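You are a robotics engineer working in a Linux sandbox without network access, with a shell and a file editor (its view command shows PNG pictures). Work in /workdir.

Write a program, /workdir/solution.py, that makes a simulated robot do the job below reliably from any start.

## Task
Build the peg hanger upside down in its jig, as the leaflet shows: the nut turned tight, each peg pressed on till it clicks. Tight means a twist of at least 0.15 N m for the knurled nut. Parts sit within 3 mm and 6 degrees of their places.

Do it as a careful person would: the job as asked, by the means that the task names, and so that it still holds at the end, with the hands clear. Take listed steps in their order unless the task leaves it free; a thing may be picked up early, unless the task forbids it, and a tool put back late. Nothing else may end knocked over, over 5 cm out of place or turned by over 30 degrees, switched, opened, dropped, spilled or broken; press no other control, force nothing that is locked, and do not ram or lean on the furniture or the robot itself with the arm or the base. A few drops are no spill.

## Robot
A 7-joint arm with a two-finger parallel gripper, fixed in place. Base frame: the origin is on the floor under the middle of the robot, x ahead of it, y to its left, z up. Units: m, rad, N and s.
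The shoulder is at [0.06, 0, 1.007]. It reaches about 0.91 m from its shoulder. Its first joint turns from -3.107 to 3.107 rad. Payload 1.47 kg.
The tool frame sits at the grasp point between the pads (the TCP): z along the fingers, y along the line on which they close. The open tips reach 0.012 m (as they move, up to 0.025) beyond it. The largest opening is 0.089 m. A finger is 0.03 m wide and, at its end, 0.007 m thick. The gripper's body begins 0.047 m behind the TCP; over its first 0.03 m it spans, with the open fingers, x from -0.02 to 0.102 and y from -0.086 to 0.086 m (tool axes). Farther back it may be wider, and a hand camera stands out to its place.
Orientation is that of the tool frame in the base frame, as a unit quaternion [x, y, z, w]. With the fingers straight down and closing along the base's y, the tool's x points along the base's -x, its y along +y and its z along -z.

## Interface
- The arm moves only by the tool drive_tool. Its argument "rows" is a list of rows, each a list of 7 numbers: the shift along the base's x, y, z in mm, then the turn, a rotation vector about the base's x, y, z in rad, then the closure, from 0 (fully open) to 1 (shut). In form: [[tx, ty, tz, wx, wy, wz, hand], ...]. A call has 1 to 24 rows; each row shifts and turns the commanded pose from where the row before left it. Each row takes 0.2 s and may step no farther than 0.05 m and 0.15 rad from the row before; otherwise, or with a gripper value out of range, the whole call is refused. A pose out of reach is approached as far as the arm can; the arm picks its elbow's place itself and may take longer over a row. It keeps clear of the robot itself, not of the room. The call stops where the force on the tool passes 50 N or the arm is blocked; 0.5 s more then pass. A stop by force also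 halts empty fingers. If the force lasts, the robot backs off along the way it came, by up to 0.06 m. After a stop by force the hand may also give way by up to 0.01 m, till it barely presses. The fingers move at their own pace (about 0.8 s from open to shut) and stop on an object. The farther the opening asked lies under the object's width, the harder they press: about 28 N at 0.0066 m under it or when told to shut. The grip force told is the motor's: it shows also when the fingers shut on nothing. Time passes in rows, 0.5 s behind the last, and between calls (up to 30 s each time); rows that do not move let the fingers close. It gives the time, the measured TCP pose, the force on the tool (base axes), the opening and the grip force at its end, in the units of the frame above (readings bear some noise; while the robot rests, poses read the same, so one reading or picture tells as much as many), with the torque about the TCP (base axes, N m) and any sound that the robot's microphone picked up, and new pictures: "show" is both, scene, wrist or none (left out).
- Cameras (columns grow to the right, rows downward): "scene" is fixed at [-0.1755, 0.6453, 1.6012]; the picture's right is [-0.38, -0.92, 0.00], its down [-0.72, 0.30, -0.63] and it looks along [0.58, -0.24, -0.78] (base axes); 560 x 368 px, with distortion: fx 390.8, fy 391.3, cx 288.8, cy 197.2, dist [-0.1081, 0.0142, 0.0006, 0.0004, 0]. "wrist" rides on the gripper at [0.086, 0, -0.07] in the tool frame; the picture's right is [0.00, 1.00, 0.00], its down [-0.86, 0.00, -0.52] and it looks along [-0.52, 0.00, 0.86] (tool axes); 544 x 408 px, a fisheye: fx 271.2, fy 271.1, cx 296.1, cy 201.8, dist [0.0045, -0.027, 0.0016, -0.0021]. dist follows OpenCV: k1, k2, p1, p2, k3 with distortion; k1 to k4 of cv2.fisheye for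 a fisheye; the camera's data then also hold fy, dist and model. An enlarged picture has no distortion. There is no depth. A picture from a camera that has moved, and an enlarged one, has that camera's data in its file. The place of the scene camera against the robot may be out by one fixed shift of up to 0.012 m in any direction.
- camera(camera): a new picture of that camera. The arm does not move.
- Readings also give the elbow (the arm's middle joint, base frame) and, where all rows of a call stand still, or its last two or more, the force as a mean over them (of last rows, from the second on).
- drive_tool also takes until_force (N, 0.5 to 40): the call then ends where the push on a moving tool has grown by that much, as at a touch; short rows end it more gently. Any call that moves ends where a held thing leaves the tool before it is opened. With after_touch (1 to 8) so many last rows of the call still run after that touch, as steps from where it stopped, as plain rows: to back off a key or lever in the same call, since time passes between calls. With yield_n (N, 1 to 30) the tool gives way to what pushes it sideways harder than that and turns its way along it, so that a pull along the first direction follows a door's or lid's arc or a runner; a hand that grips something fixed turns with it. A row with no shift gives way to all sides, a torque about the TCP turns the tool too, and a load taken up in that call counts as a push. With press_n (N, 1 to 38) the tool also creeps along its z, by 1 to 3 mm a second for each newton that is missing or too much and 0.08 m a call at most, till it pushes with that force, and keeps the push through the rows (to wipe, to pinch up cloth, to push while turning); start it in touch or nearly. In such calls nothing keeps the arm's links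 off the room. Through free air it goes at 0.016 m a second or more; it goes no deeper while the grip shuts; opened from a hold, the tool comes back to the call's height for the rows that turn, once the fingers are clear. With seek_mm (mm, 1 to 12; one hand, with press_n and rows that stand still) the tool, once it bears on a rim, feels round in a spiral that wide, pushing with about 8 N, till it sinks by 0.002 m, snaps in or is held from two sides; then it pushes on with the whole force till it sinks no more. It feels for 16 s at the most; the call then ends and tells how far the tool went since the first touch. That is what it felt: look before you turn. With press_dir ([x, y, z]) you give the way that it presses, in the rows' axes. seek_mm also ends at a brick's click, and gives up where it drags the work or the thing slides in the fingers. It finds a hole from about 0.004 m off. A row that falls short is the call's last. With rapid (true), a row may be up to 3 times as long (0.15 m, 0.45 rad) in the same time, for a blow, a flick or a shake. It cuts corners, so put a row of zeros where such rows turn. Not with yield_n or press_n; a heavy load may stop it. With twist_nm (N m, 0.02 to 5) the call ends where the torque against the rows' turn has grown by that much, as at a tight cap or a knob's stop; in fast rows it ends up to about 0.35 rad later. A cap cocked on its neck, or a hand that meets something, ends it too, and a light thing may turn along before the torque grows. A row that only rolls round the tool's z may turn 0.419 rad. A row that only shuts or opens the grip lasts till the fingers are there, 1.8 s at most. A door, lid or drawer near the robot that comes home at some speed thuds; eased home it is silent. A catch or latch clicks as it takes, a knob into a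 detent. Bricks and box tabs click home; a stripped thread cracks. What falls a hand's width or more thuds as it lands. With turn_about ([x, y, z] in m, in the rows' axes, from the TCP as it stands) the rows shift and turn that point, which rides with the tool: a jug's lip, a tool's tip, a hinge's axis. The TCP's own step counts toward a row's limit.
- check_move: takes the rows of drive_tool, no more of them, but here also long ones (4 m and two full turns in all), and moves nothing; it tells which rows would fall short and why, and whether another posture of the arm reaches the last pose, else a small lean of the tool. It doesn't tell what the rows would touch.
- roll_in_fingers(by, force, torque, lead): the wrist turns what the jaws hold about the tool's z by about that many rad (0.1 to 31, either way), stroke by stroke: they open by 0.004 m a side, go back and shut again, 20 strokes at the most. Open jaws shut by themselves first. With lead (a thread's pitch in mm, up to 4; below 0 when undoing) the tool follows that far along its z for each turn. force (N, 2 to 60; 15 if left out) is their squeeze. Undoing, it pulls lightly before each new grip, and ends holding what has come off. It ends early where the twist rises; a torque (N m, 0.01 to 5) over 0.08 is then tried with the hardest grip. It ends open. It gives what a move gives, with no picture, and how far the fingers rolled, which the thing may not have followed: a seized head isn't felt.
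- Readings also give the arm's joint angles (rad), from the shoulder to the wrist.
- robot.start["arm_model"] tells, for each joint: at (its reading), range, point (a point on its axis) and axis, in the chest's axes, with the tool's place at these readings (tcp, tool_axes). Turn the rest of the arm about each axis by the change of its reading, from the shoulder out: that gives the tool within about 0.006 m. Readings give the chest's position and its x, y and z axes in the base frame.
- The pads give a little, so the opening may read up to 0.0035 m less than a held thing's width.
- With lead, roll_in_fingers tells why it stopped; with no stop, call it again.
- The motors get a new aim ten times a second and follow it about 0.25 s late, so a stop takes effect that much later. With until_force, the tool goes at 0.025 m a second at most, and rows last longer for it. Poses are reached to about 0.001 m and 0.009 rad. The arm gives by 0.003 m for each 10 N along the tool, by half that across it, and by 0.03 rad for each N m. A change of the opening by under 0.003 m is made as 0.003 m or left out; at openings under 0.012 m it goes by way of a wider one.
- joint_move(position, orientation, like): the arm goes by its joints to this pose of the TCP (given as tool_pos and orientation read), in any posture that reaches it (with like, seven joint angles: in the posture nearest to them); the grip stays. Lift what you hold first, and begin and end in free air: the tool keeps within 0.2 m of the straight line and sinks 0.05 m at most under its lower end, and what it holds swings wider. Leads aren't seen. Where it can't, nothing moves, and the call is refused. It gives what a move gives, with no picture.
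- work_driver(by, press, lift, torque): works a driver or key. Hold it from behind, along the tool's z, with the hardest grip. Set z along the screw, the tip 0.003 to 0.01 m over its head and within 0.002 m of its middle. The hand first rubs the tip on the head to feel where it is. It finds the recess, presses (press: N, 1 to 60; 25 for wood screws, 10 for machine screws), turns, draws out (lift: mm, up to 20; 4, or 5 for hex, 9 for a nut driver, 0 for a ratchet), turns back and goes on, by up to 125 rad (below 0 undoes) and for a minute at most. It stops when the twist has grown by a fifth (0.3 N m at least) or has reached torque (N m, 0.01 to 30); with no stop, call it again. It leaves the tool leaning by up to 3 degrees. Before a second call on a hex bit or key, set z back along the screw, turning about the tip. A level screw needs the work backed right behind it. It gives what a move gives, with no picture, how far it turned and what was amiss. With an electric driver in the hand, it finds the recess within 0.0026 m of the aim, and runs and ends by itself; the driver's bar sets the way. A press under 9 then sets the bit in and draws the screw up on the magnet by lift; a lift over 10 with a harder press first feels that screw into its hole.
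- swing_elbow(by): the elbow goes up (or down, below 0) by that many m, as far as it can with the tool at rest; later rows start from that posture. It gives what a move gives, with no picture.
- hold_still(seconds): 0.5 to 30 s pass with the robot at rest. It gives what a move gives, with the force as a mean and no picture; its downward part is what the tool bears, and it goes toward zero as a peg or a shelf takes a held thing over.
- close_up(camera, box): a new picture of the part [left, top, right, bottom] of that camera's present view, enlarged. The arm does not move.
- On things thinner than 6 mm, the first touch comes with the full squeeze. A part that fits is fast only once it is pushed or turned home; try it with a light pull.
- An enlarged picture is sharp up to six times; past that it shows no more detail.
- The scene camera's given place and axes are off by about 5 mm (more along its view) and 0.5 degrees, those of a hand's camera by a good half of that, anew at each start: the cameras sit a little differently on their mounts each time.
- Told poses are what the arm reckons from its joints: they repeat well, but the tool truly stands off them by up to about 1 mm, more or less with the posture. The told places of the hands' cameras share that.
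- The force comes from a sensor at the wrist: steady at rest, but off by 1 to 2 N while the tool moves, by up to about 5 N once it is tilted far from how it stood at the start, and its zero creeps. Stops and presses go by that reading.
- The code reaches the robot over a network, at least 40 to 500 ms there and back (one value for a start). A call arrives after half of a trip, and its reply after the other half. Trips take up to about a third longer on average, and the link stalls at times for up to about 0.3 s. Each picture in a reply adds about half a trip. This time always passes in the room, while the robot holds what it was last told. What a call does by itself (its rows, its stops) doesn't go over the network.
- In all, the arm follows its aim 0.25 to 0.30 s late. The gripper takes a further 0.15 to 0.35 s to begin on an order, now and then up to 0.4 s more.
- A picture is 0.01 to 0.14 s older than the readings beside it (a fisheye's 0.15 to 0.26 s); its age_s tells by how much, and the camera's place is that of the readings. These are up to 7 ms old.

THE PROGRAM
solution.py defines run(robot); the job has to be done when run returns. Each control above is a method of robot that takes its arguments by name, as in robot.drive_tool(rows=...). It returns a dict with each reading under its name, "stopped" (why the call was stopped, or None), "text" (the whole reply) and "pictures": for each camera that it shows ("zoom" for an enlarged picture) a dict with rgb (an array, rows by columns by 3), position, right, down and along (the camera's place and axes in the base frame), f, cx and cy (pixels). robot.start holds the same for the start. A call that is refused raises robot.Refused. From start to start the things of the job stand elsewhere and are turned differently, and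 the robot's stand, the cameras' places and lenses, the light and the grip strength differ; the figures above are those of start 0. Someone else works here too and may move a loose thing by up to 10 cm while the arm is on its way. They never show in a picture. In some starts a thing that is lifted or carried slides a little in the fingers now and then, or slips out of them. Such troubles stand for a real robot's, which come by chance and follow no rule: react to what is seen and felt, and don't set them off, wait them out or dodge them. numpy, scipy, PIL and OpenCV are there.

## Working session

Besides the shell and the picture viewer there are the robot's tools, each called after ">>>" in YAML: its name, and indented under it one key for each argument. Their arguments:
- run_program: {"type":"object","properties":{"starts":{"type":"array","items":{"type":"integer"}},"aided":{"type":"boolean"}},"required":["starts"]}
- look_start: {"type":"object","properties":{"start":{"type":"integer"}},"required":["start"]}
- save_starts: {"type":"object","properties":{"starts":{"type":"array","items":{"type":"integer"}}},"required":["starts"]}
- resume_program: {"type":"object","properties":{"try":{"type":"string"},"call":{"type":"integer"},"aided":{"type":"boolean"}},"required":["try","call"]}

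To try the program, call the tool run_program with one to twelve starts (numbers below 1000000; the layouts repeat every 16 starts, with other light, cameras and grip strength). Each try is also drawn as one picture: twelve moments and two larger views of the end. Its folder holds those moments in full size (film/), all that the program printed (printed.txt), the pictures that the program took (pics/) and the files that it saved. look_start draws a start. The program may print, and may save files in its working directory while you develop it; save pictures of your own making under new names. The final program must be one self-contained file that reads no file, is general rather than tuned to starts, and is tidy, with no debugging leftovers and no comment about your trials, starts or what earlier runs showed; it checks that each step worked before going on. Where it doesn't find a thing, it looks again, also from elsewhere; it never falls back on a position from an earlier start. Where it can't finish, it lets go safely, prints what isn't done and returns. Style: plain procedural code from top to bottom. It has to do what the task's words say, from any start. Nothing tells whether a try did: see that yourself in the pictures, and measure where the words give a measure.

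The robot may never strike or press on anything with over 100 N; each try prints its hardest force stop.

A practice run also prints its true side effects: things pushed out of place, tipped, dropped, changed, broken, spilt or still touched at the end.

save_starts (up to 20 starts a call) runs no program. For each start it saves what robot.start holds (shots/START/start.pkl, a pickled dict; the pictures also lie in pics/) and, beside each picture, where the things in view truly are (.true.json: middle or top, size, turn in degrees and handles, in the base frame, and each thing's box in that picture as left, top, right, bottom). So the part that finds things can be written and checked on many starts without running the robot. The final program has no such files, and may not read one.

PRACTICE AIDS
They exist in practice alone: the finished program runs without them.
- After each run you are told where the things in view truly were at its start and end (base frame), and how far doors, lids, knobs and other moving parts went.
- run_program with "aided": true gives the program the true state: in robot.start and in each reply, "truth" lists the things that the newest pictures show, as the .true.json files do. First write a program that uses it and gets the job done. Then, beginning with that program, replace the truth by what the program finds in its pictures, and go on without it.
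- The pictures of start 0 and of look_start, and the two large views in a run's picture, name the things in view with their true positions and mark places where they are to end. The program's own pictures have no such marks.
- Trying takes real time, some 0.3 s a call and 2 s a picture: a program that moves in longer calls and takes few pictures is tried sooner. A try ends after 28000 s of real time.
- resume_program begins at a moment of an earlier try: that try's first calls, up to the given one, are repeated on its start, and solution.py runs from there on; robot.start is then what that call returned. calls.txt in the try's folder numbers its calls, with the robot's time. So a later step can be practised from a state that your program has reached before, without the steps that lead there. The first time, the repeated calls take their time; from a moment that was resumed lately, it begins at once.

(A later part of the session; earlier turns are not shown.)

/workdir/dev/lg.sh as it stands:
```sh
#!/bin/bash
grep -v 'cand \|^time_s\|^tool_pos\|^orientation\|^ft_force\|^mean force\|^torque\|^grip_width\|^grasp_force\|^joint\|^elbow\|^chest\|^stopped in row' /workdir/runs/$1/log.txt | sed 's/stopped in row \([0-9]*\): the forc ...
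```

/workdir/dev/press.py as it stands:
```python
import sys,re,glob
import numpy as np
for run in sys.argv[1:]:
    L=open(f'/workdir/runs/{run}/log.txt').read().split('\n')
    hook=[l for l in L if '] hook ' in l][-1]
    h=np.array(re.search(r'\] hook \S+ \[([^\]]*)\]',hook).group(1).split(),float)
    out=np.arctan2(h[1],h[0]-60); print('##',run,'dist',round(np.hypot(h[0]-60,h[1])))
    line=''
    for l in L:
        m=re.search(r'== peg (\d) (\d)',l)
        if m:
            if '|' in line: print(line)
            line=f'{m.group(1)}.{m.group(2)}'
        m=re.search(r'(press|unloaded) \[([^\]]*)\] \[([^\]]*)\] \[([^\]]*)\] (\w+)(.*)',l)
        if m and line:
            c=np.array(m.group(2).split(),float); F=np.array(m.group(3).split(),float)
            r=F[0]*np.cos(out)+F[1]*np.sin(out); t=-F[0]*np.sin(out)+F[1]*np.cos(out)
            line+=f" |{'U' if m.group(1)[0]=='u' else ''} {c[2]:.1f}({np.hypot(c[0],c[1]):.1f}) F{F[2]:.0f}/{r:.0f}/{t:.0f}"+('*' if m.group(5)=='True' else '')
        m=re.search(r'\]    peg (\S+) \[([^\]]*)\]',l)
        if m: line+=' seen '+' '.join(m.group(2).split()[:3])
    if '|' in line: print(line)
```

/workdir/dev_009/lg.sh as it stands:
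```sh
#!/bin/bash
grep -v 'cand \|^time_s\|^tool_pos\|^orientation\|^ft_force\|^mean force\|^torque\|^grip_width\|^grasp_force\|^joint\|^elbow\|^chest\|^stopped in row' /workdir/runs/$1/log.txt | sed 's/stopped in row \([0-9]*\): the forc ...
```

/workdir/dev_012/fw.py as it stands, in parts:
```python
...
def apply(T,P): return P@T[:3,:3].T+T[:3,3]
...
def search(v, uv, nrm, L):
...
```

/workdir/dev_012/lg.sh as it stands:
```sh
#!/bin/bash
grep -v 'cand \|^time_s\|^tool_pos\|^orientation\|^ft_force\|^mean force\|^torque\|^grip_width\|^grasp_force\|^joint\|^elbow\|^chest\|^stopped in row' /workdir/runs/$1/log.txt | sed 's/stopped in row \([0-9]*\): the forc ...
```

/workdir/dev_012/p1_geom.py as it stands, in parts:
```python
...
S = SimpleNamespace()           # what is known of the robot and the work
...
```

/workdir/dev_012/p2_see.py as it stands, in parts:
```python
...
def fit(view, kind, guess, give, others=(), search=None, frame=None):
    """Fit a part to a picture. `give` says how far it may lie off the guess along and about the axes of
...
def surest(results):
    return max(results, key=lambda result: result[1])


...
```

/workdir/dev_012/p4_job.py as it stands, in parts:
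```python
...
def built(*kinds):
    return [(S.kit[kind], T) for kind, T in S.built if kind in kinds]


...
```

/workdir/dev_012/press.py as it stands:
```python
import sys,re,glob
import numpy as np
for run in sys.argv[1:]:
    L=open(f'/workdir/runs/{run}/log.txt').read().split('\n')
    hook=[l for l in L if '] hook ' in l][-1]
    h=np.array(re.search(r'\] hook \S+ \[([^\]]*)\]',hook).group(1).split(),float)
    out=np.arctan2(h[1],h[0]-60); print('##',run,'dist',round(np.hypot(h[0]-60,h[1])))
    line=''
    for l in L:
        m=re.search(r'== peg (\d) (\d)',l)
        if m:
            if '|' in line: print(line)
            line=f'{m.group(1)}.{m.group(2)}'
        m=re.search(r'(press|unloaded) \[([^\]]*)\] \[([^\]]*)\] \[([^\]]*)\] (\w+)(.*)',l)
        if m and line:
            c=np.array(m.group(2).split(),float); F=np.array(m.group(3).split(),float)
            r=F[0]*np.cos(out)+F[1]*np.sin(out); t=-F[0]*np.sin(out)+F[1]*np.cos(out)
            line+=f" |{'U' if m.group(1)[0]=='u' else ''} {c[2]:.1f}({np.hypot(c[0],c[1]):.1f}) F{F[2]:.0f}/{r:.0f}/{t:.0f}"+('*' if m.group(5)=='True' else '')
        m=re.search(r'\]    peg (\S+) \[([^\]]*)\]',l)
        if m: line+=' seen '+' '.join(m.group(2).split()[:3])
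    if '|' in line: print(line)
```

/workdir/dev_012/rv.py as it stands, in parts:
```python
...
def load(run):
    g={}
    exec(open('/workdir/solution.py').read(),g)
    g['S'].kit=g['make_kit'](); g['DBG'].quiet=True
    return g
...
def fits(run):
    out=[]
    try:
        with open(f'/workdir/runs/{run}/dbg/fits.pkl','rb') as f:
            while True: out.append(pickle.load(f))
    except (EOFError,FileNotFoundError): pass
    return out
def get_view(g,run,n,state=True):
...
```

```bash
cd /workdir && python3 dev/rv.py 012_start61 3 f 26 28 29 30 31 33 && cp pics/a.png pics/b.png && python3 dev/rv.py 012_start63 3 p 35 37 38 44 45 47 && ls runs/012_start63/film runs/012_start63/pics | head -40
```

```text
runs/012_start63/film:
00_0s.png
01_30s.png
02_56s.png
03_85s.png
04_112s.png
05_135s.png
06_171s.png
07_207s.png
08_262s.png
09_329s.png
10_392s.png
11_462s.png

runs/012_start63/pics:
000_scene.json
000_scene.png
000_wrist.json
000_wrist.png
003_zoom.json
003_zoom.png
006_zoom.json
006_zoom.png
009_zoom.json
009_zoom.png
011_zoom.json
011_zoom.png
014_zoom.json
014_zoom.png
017_zoom.json
017_zoom.png
022_zoom.json
022_zoom.png
028_zoom.json
028_zoom.png
031_zoom.json
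031_zoom.png
038_zoom.json
038_zoom.png
044_zoom.json
```

View /workdir/pics/b.png

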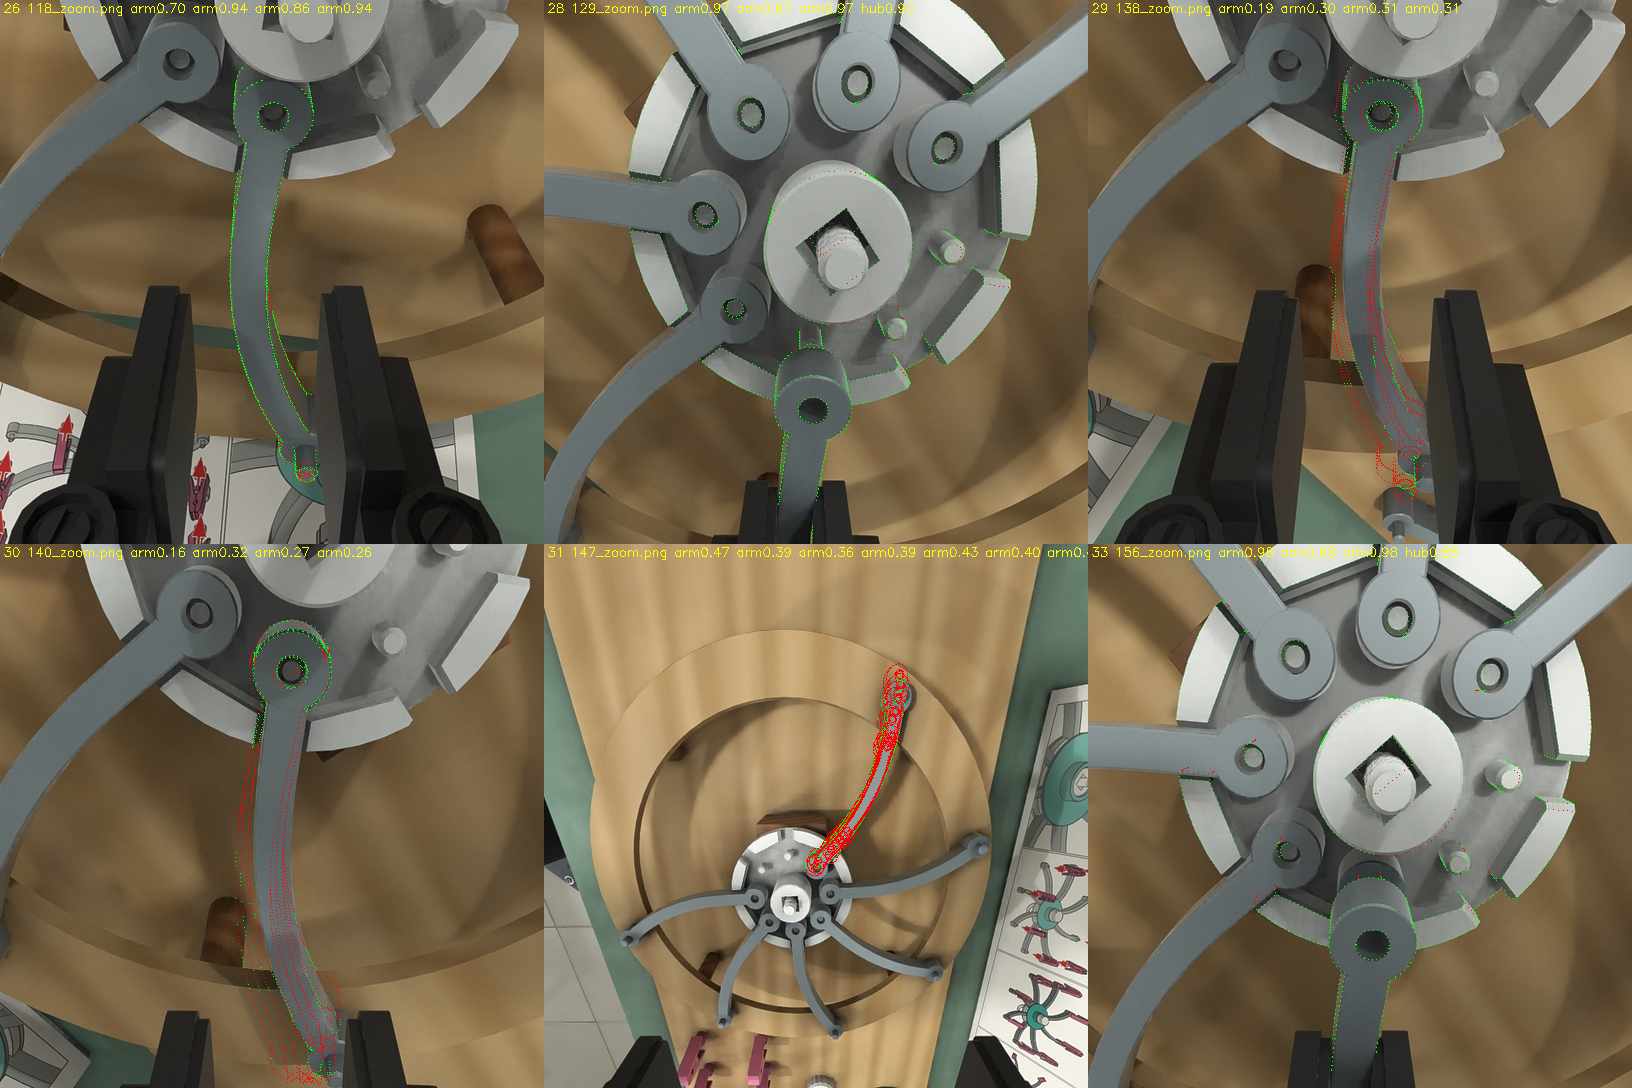

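View /workdir/pics/a.png

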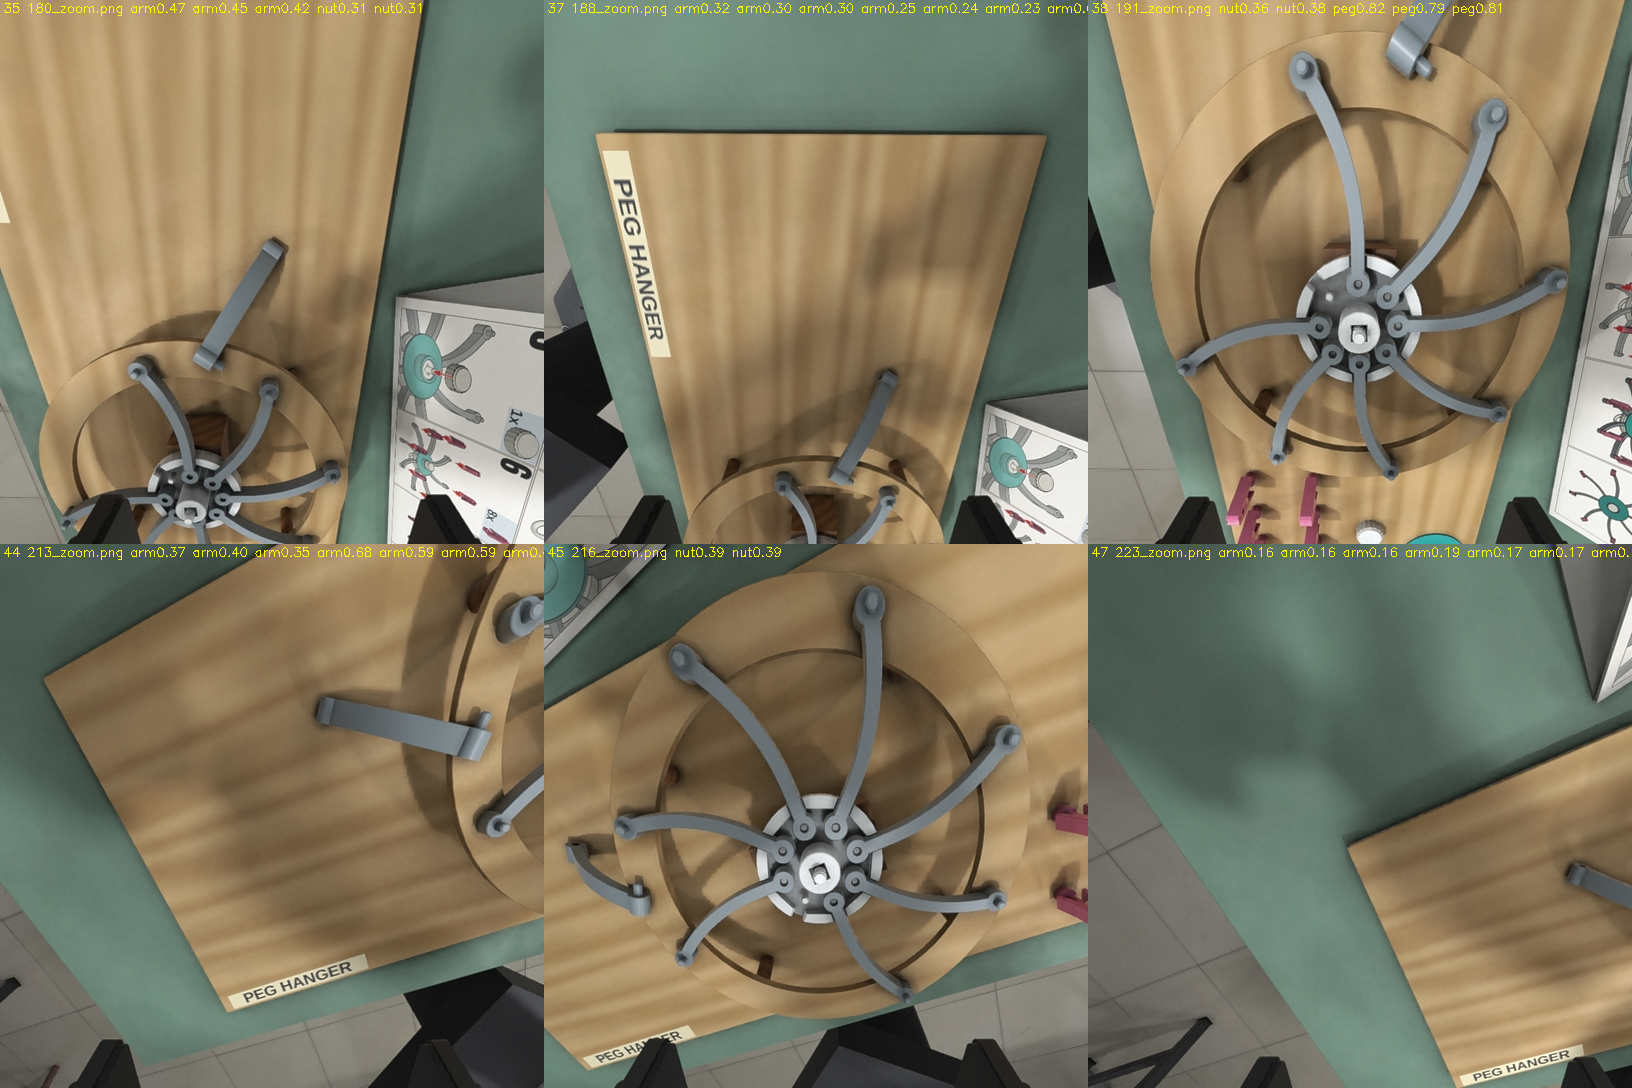

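```bash
cd /workdir && for f in runs/00[89]_*/log.txt runs/01[012]_*/log.txt; do grep -B4 "slipped" $f | grep -E "gripped|left the tool|slipped" | cut -c1-130 | sed "s|^|$(basename $(dirname $f)) |"; done; ls -d runs/00[89]_* runs/01[012]_* | wc -l; echo; grep -h "set_down gap" runs/012_*/log.txt | awk '{for(i=1;i<=NF;i++) if($i=="gap") print $(i+1)}' | sort -n | awk '{a[NR]=$1} END{for(i=1;i<=NR;i++) printf "%s ", a[i]; print ""}'
```

```text
009_start6 [ 537.1|v48]    gripped 12.0 27.6 [-0.3  0.2  0.2]
009_start6 [ 539.3|v48]   REPLY ['ft_force: [-0.2, 0.1, -0.3]', 'torque: [-0.01, -0.03, -0.01]', 'grip_width: 0.0', 'grasp_force: 20.8', 'hea
009_start6 [ 539.3|v48] !! peg a part slipped out of the fingers
010_start17 [ 752.3|v64]    gripped 11.9 27.6 [ 0.3 -0.1  0.3]
010_start17 [ 754.8|v64]   REPLY ['ft_force: [0.1, 0.1, 0.0]', 'torque: [0.0, 0.02, 0.0]', 'grip_width: 0.0', 'grasp_force: 20.6', 'heard: thu
010_start17 [ 754.8|v64] !! peg 8 the peg slipped out of the fingers
010_start19 [ 604.9|v57]    gripped 12.0 27.8 [-0.7 -0.2  0.3]
010_start19 [ 607.9|v57]   REPLY ['ft_force: [-0.5, 0.0, 0.2]', 'torque: [0.0, -0.07, 0.02]', 'grip_width: 0.0', 'grasp_force: 20.4', 'heard: 
010_start19 [ 607.9|v57] !! peg 6 the peg slipped out of the fingers
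011_start32 [ 256.1|v30]    gripped 12.0 28.6 [-0.2  0.   0.2]
011_start32 [ 258.6|v30]   REPLY ['ft_force: [0.5, 0.7, 0.0]', 'torque: [-0.08, 0.08, -0.02]', 'grip_width: 0.0', 'grasp_force: 22.7', 'stoppe
011_start32 [ 258.6|v30] !! drop the peg slipped out of the fingers
011_start33 [  63.0|v9]    gripped 25.5 27.7 [ 0.  -0.1 -0.1]
011_start33 [  64.9|v9]   REPLY ['ft_force: [0.0, -0.2, -0.2]', 'torque: [0.04, 0.0, 0.01]', 'grip_width: 0.0', 'grasp_force: 23.0', 'stopped 
011_start33 [  64.9|v9] !! hub the hub slipped out of the fingers
012_start57 [ 626.4|v60]    gripped 11.8 27.9 [ 0.5 -0.8 -0.5]
012_start57 [ 628.5|v60]   REPLY ['heard: thud', 'stopped in row 8: the held thing left the tool; the commanded pose is now the measured one']
012_start57 [ 628.5|v60] !! peg 8 the peg slipped out of the fingers
012_start63 [ 325.4|v34]    gripped 9.2 28.4 [-0.2  0.1 -0.3]
012_start63 [ 328.9|v34]   REPLY ['heard: thud', 'stopped in row 12: the held thing left the tool; the commanded pose is now the measured one'
012_start63 [ 328.9|v34] !! arm 8 the arm slipped out of the fingers
43

-0.62 -0.61 -0.58 -0.5 -0.48 -0.42 -0.36 -0.25 -0.23 -0.23 -0.15 -0.08 -0.07 -0.07 0.09 0.12 0.12 0.13 0.16 0.18 0.22 0.28 0.32 0.35 0.35 0.38 0.39 0.39 0.39 0.41 0.42 0.43 0.45 0.49 0.5 0.51 0.53 0.53 0.55 0.57 0.62 0.63 0.64 0.65 0.67 0.72 0.72 0.72 0.74 0.75 0.76 0.78 0.79 0.8 0.81 0.84 0.85 0.85 0.85 0.86 0.88 0.93 0.93 0.94 0.97 0.99 1.01 1.01 1.04 1.04 1.05 1.05 1.09 1.12 1.12 1.13 1.16 1.16 1.22 1.26 1.26 1.27 1.27 1.29 1.31 1.32 1.35 1.35 1.42 1.48 1.49 1.51 1.53 1.53 1.62 1.63 1.63 1.63 1.64 1.71 1.71 1.74 1.75 1.78 1.79 1.89 1.89 1.9 2.0 2.11 2.2 2.23 2.46 2.73 2.78 2.95 16.11 16.85 17.16 17.43 17.83 18.42 
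```

```bash
cd /workdir && for r in runs/012_*; do echo $r $(grep -E "set_down gap|after seek" $r/log.txt | awk '{for(i=1;i<=NF;i++) if($i=="gap") printf "%s%s ", ($(i-1)=="seek"?"s":""), $(i+1)}'); done; for r in runs/012_*; do echo $r $(grep -E "placed arm" $r/log.txt | tr -d '[]' | awk '{for(i=1;i<=NF;i++) if($i=="arm") printf "%s/%s ", $(i+1), $(i+4)}'); done; python3 dev/press.py $(ls runs | grep 012_) | cut -c1-150 | awk 'NR<4 || NR%6==0'; dev/lg.sh 012_start58 200 | sed -n '/slipped/,$p' | grep -v "  *press" | head -30
```

```text
runs/012_start52 1.53 2.23 1.89 0.84 0.94 1.04 1.75 1.48 1.29 1.74
runs/012_start53 1.32 1.27 0.35 1.71 -0.15 0.09 0.64 2.0 1.16 1.51
runs/012_start54 1.35 0.85 1.49 0.55 1.71 1.16 1.01 0.32 0.67 1.31
runs/012_start55 0.45 0.28 -0.23 -0.36 -0.48 -0.62 -0.5 0.39 0.16 0.76
runs/012_start56 0.79 0.86 0.72 0.49 2.11 0.72 0.38 0.41 0.39 1.22
runs/012_start57 1.05 2.2 0.18 -0.61 -0.25 0.13 -0.08 -0.58 0.57 0.78
runs/012_start58 0.8 0.51 0.22 1.42 1.79 1.35 2.95 s2.33 0.93 0.62 1.26
runs/012_start59 0.88 1.78 1.09 1.26 0.35 1.64 1.63 1.9 1.89 1.05
runs/012_start60 0.53 0.12 -0.07 -0.23 -0.42 0.43 0.81 0.12 0.85 0.85
runs/012_start61 1.63 1.04 1.01 0.99 0.5 0.63 2.78 s1.87 17.83 s17.72 16.11 s15.73 17.16 s16.89 16.85 s16.86 18.42 s18.0 17.43 s17.01
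runs/012_start62 1.62 1.12 0.65 1.12 0.93 1.13 1.27 0.97 0.74 2.46
runs/012_start63 0.53 0.72 -0.07 0.42 0.39 1.53 0.75 2.73 s2.77 1.63
runs/012_start52 0.95/0.85 0.95/1.59 0.96/0.73 0.94/1. 0.96/2.04 0.96/1.63 0.96/1.23 0.95/1.5
runs/012_start53 0.93/0.8 0.94/1.2 0.89/1.24 0.92/0.61 0.94/1.01 0.96/1. 0.92/0.56 0.92/0.66
runs/012_start54 0.91/1.02 0.92/1.65 0.95/1.6 0.94/1.13 0.92/1.44 0.93/2. 0.93/0.67 0.94/1.46
runs/012_start55 0.94/-0.11 0.95/0.96 0.92/0.42 0.94/0.35 0.95/-0.45 0.97/0.27 0.96/-0.24 0.96/0.12
runs/012_start56 0.9/0.79 0.9/1.37 0.93/1.46 0.91/1.33 0.9/1.55 0.89/1.51 0.9/0.29 0.92/1.11
runs/012_start57 0.92/0.33 0.91/1.09 0.94/0.37 0.96/0.65 0.89/0.61 0.93/1.03 0.92/-0.29 0.89/0.51
runs/012_start58 0.91/0.27 0.92/1.19 0.94/1.42 0.93/1.16 0.92/1.06 0.93/0.97 0.91/0.44 0.9/0.9
runs/012_start59 0.94/1.01 0.92/1.72 0.93/0.95 0.93/0.69 0.94/1.25 0.96/1.37 0.91/1.14 0.92/1.43
runs/012_start60 0.9/0.34 0.93/0.68 0.93/0.7 0.93/1.29 0.93/0.63 0.95/0.66 0.93/-0.02 0.92/-0.17
runs/012_start61 0.93/1.3 0.93/1.66 0.95/0.21 0.95/1.08 0.94/1.47 0.31/2.8 0.32/0.61
runs/012_start62 0.92/0.59 0.94/1.54 0.95/-0.09 0.9/1.02 0.93/1.45 0.94/1.6 0.94/0.91 0.93/1.09
runs/012_start63 0.93/0.37 0.93/0.83 0.97/0.5 0.95/0.97 0.94/1.1 0.94/1.4 0.94/0.96
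## 012_start52 dist 568
5.0 | 8.2(0.3) F1/-0/0 | 8.2(0.3) F3/1/-0 | 7.5(0.4) F6/0/0 | 7.3(0.5) F8/0/-0 | 6.9(0.5) F11/0/0 | 6.7(0.5) F13/-1/-0 | 5.4(0.5) F13/2/0 | 5.2(0.5) F
4.0 | 8.2(0.2) F1/-0/-0 | 8.1(0.2) F3/0/-1 | 7.1(0.4) F6/0/-0 | 6.7(0.4) F8/-0/-0 | 6.7(0.6) F10/0/0 | 6.5(0.6) F12/0/-0 | 6.2(0.6) F14/1/0 | 4.6(0.4)
7.0 | 9.4(0.5) F1/0/-0 | 9.0(0.4) F4/0/-1 | 8.3(0.4) F5/0/1 | 7.9(0.4) F8/-0/-0 | 7.6(0.2) F12/0/-0 | 6.3(0.6) F13/-0/-0 | 6.0(0.6) F15/0/0 | 5.5(0.5)
4.0 | 9.2(0.9) F1/0/0 | 9.1(0.8) F3/0/-1 | 8.1(0.9) F6/-0/0 | 7.8(0.9) F8/-0/-0 | 7.5(1.0) F11/-0/0 | 6.0(1.0) F14/0/-0 | 5.7(1.0) F17/-1/-0 | 5.2(1.2
1.0 | 9.2(0.5) F1/0/0 | 8.7(0.4) F3/2/0 | 7.3(0.6) F7/0/0 | 7.0(0.7) F11/-1/-1 | 6.3(0.4) F14/-1/1 | 5.5(0.5) F17/-1/-1 | 5.0(0.6) F18/0/-0 | 1.1(0.8)
7.0 | 8.0(0.4) F1/0/0 | 7.1(0.8) F4/-1/1 | 6.7(0.7) F7/-0/-0 | 6.2(0.6) F9/-0/0 | 5.0(0.7) F11/-1/-1 | 4.1(0.4) F16/-1/-0 | 0.5(0.9) F12/1/-0* |U 0.6(
4.0 | 7.0(0.8) F1/-0/-0 | 7.0(0.8) F3/0/-0 | 6.5(0.8) F5/0/-0 | 6.0(0.6) F8/-0/-0 | 4.6(1.0) F10/-0/-0 | 4.2(1.1) F12/-0/0 | 0.3(0.5) F10/2/-1* |U 0.4
1.0 | 8.4(0.8) F2/0/0 | 8.1(0.7) F3/1/-0 | 7.1(0.9) F8/-1/-1 | 6.7(0.8) F11/-1/1 | 5.4(0.7) F12/1/1 | 4.9(0.9) F16/-0/0 | 1.0(0.9) F12/3/0* |U 1.2(1.0
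7.0 | 7.3(0.3) F2/-0/-1 | 6.9(0.2) F4/0/1 | 6.1(0.2) F7/0/-0 | 5.6(0.1) F10/0/0 | 4.1(0.3) F12/-0/-0 | 3.8(0.2) F15/-0/-0 | -0.2(0.2) F12/2/1* |U -0.1
4.0 | 7.7(0.5) F1/0/0 | 7.5(0.5) F3/-1/0 | 6.8(0.4) F5/0/-0 | 6.3(0.5) F8/-1/0 | 5.2(0.6) F10/0/-0 | 4.5(0.6) F13/-1/-0 | 0.6(0.6) F10/2/-1* |U 0.8(1.
1.0 | 6.8(0.1) F2/-0/-0 | 6.6(0.2) F4/1/-0 | 5.6(0.3) F7/0/0 | 4.3(0.3) F10/-1/0 | 3.7(0.3) F13/-1/0 | -0.0(0.3) F9/3/-0* |U 0.1(0.5) F0/1/0* seen 0.4
7.0 | 7.9(0.3) F1/-0/0 | 7.4(0.3) F4/0/1 | 7.0(0.3) F6/-1/0 | 6.6(0.3) F9/0/-0 | 6.1(0.1) F12/-0/0 | 5.0(0.2) F12/-0/-1 | 4.6(0.2) F16/-1/0 | 0.5(0.2)
4.0 | 7.7(0.4) F1/-0/-0 | 7.5(0.3) F3/2/-1 | 6.5(0.6) F7/-2/-0 | 6.2(0.4) F9/-1/-0 | 4.7(0.6) F11/0/-0 | 4.2(0.5) F13/-1/-0 | 0.9(1.0) F11/2/-1* |U 1.
1.0 | 7.4(0.3) F2/-0/0 | 7.0(0.0) F4/0/1 | 5.9(0.2) F7/-0/-0 | 5.5(0.3) F11/-2/-0 | 5.3(0.3) F15/-2/-0 | 4.1(0.4) F16/-0/-0 | 3.5(0.5) F20/-0/1 | -0.7
7.0 | 8.7(0.6) F1/-0/0 | 8.2(0.6) F4/0/1 | 7.5(0.4) F7/-1/0 | 7.2(0.4) F10/-1/-0 | 6.7(0.4) F13/-1/-1 | 5.7(0.5) F16/0/0 | 5.4(0.6) F19/-1/-0 | 4.6(0.
5.0 | 7.7(0.1) F1/0/0 | 7.9(0.1) F3/2/-0 | 6.8(0.1) F6/-0/1 | 6.5(0.1) F9/-1/-0 | 6.3(0.2) F12/0/-1 | 4.9(0.2) F14/1/0 | 4.4(0.3) F16/-0/0 | 0.3(0.3) 
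8.0 | 8.5(0.3) F1/0/0 | 7.5(0.3) F5/-1/-0 | 7.0(0.4) F7/-0/-1 | 6.5(0.4) F10/-1/0 | 5.3(0.4) F13/-1/1 | 4.8(0.5) F16/-1/-0 | 0.9(0.1) F12/3/-1* |U 0.9
```

```bash
cd /workdir && cat > dev/t_look.py <<'EOF'
import sys,re; sys.path.insert(0,'/workdir/dev')
from rv import *
g=load(None); S=g['S']; globals().update({k:v for k,v in g.items() if k not in globals()})
def old(view,kind,seat):
    return surest(fit(view, kind, seat, (2, 2, 4, 0.05, 0.08, 0.1), built('hub', 'arm'), s) for s in (None, (2, 2, 0, 0, 0, 0.12), (2, 2, 10, 0, 0.12, 0), (1, 1, 10, 0, 0, 0.2)))
def new(view,kind,seat):
    return surest(fit(view, kind, seat, (2, 2, 4, 0.05, 0.08, 0.1), built('hub', 'arm'), s, seat) for s in (None, (3, 3, 0, 0, 0, 0.14), (2, 2, 10, 0, 0.12, 0), (1, 1, 10, 0, 0, 0.2)))
for run in sys.argv[1:]:
    F=fits(run); out=[]
    for l in open(f'/workdir/runs/{run}/log.txt'):
        m=re.search(r'\|v(\d+)\]\s+placed (\w+)',l)
        if not m: continue
        n,kind=int(m[1]),m[2]; seat=[f for f in F if f['n']==n][0]['guess']
        v=get_view(g,run,n); r=[]
        for fn in (old,new):
            T,sh=fn(v,kind,seat); e=apply(T,S.kit[kind].on)-apply(seat,S.kit[kind].on)
            r.append(f'{sh:.2f}/{np.abs(e[:,2]).max():.1f}/{norm((T-seat)[:2,3]):.1f}')
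        out.append(kind[0]+' '+'>'.join(r))
    print(run,' | '.join(out))
EOF
python3 dev/t_look.py 012_start61 012_start52 012_start54 012_start58 & python3 dev/t_look.py 012_start62 012_start59 012_start56 012_start55; wait
```

```text
012_start61 h 0.87/1.7/1.2>0.87/1.7/1.2 | a 0.93/1.5/0.5>0.92/1.5/0.5 | a 0.93/1.7/0.7>0.94/1.7/0.7 | a 0.95/1.1/1.8>0.95/1.2/1.7 | a 0.95/1.3/0.3>0.95/1.1/0.6 | a 0.94/1.6/0.4>0.94/1.6/0.4 | a 0.31/3.7/1.7>0.95/1.2/1.7 | a 0.32/0.6/2.4>0.96/1.5/1.9
012_start52 h 0.87/1.4/0.7>0.87/1.4/0.7 | a 0.95/1.1/0.9>0.95/1.2/1.0 | a 0.95/1.6/0.3>0.95/1.5/0.3 | a 0.96/0.7/0.9>0.96/0.7/1.0 | a 0.94/1.0/0.4>0.96/0.9/0.5 | a 0.96/2.0/0.2>0.95/1.9/0.2 | a 0.96/1.6/0.7>0.97/1.5/0.7 | a 0.96/1.2/0.3>0.96/1.2/0.3 | a 0.95/1.5/0.6>0.95/1.4/0.6 | d 0.93/2.0/0.8>0.93/2.0/0.8 | n 0.78/1.2/1.6>0.78/1.2/1.6
012_start54 h 0.87/1.4/0.5>0.87/1.4/0.5 | a 0.91/1.3/0.5>0.91/1.3/0.5 | a 0.92/1.6/0.3>0.92/1.6/0.3 | a 0.95/1.6/0.9>0.96/1.6/0.9 | a 0.94/1.3/1.1>0.94/1.4/0.9 | a 0.92/1.4/0.2>0.92/1.4/0.1 | a 0.93/2.0/0.2>0.93/1.9/0.2 | a 0.93/0.8/0.2>0.93/0.8/0.2 | a 0.94/1.5/0.1>0.94/1.4/0.1 | d 0.94/2.0/0.3>0.94/1.9/0.2 | n 0.81/1.2/1.8>0.80/1.1/1.9
012_start58 h 0.85/0.7/0.9>0.85/0.7/0.9 | a 0.91/0.3/0.1>0.90/0.4/0.1 | a 0.92/1.2/0.7>0.91/1.1/0.7 | a 0.94/1.4/1.1>0.94/1.4/1.1 | a 0.93/1.2/0.3>0.93/1.1/0.3 | a 0.92/1.1/0.5>0.92/1.1/0.5 | a 0.93/1.1/1.1>0.93/1.1/1.1 | a 0.91/0.7/0.8>0.92/0.7/0.8 | a 0.90/0.9/0.3>0.90/0.9/0.3 | d 0.93/1.3/1.2>0.93/1.4/1.2 | n 0.78/0.9/1.4>0.77/0.9/1.4
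012_start62 h 0.88/1.5/1.0>0.89/1.5/1.0 | a 0.92/1.2/0.7>0.91/1.3/0.7 | a 0.94/1.5/1.1>0.92/1.6/1.0 | a 0.95/0.7/0.9>0.92/1.4/0.2 | a 0.90/1.3/0.7>0.90/1.4/0.6 | a 0.93/1.4/0.3>0.93/1.4/0.3 | a 0.94/1.6/0.4>0.94/1.6/0.4 | a 0.94/1.4/0.3>0.94/1.4/0.3 | a 0.93/1.6/0.1>0.94/1.5/0.2 | d 0.95/2.0/0.7>0.95/2.0/0.7 | n 0.77/1.3/0.9>0.77/1.3/0.9
012_start59 h 0.86/1.0/0.8>0.86/1.0/0.8 | a 0.94/1.0/0.7>0.93/1.0/0.7 | a 0.92/1.7/1.1>0.92/1.7/1.1 | a 0.93/1.0/0.6>0.93/0.9/0.6 | a 0.93/0.7/0.3>0.93/0.7/0.3 | a 0.94/1.3/0.8>0.94/1.2/0.8 | a 0.96/1.4/0.6>0.96/1.3/0.5 | a 0.91/1.1/1.0>0.92/1.1/1.0 | a 0.92/1.4/0.8>0.92/1.3/0.8 | d 0.90/1.4/0.5>0.90/1.4/0.5 | n 0.76/0.7/1.7>0.76/0.7/1.7
012_start56 h 0.82/1.3/1.0>0.83/1.3/1.0 | a 0.90/0.8/0.5>0.90/0.8/0.5 | a 0.90/1.4/1.1>0.91/1.2/0.9 | a 0.93/1.5/0.2>0.93/1.4/0.2 | a 0.91/1.3/0.7>0.91/1.4/0.7 | a 0.90/1.5/0.4>0.90/1.4/0.5 | a 0.89/1.5/0.3>0.89/1.4/0.2 | a 0.90/0.3/0.4>0.90/0.3/0.4 | a 0.92/1.1/0.7>0.92/1.0/0.7 | d 0.89/1.6/0.6>0.89/1.6/0.6 | n 0.81/1.7/0.7>0.81/1.7/0.7
012_start55 h 0.89/1.3/1.2>0.89/1.3/1.2 | a 0.94/0.8/0.6>0.94/0.8/0.6 | a 0.95/1.3/0.4>0.96/1.1/0.4 | a 0.92/0.7/0.6>0.91/0.7/0.5 | a 0.94/0.8/0.5>0.93/0.6/0.9 | a 0.95/0.5/0.5>0.95/0.2/0.5 | a 0.97/0.3/1.0>0.97/0.3/1.0 | a 0.96/0.2/1.3>0.96/0.4/1.3 | a 0.96/0.4/0.5>0.95/0.4/0.5 | d 0.93/1.4/1.0>0.93/1.4/1.0 | n 0.82/0.5/0.8>0.82/0.5/0.8
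```

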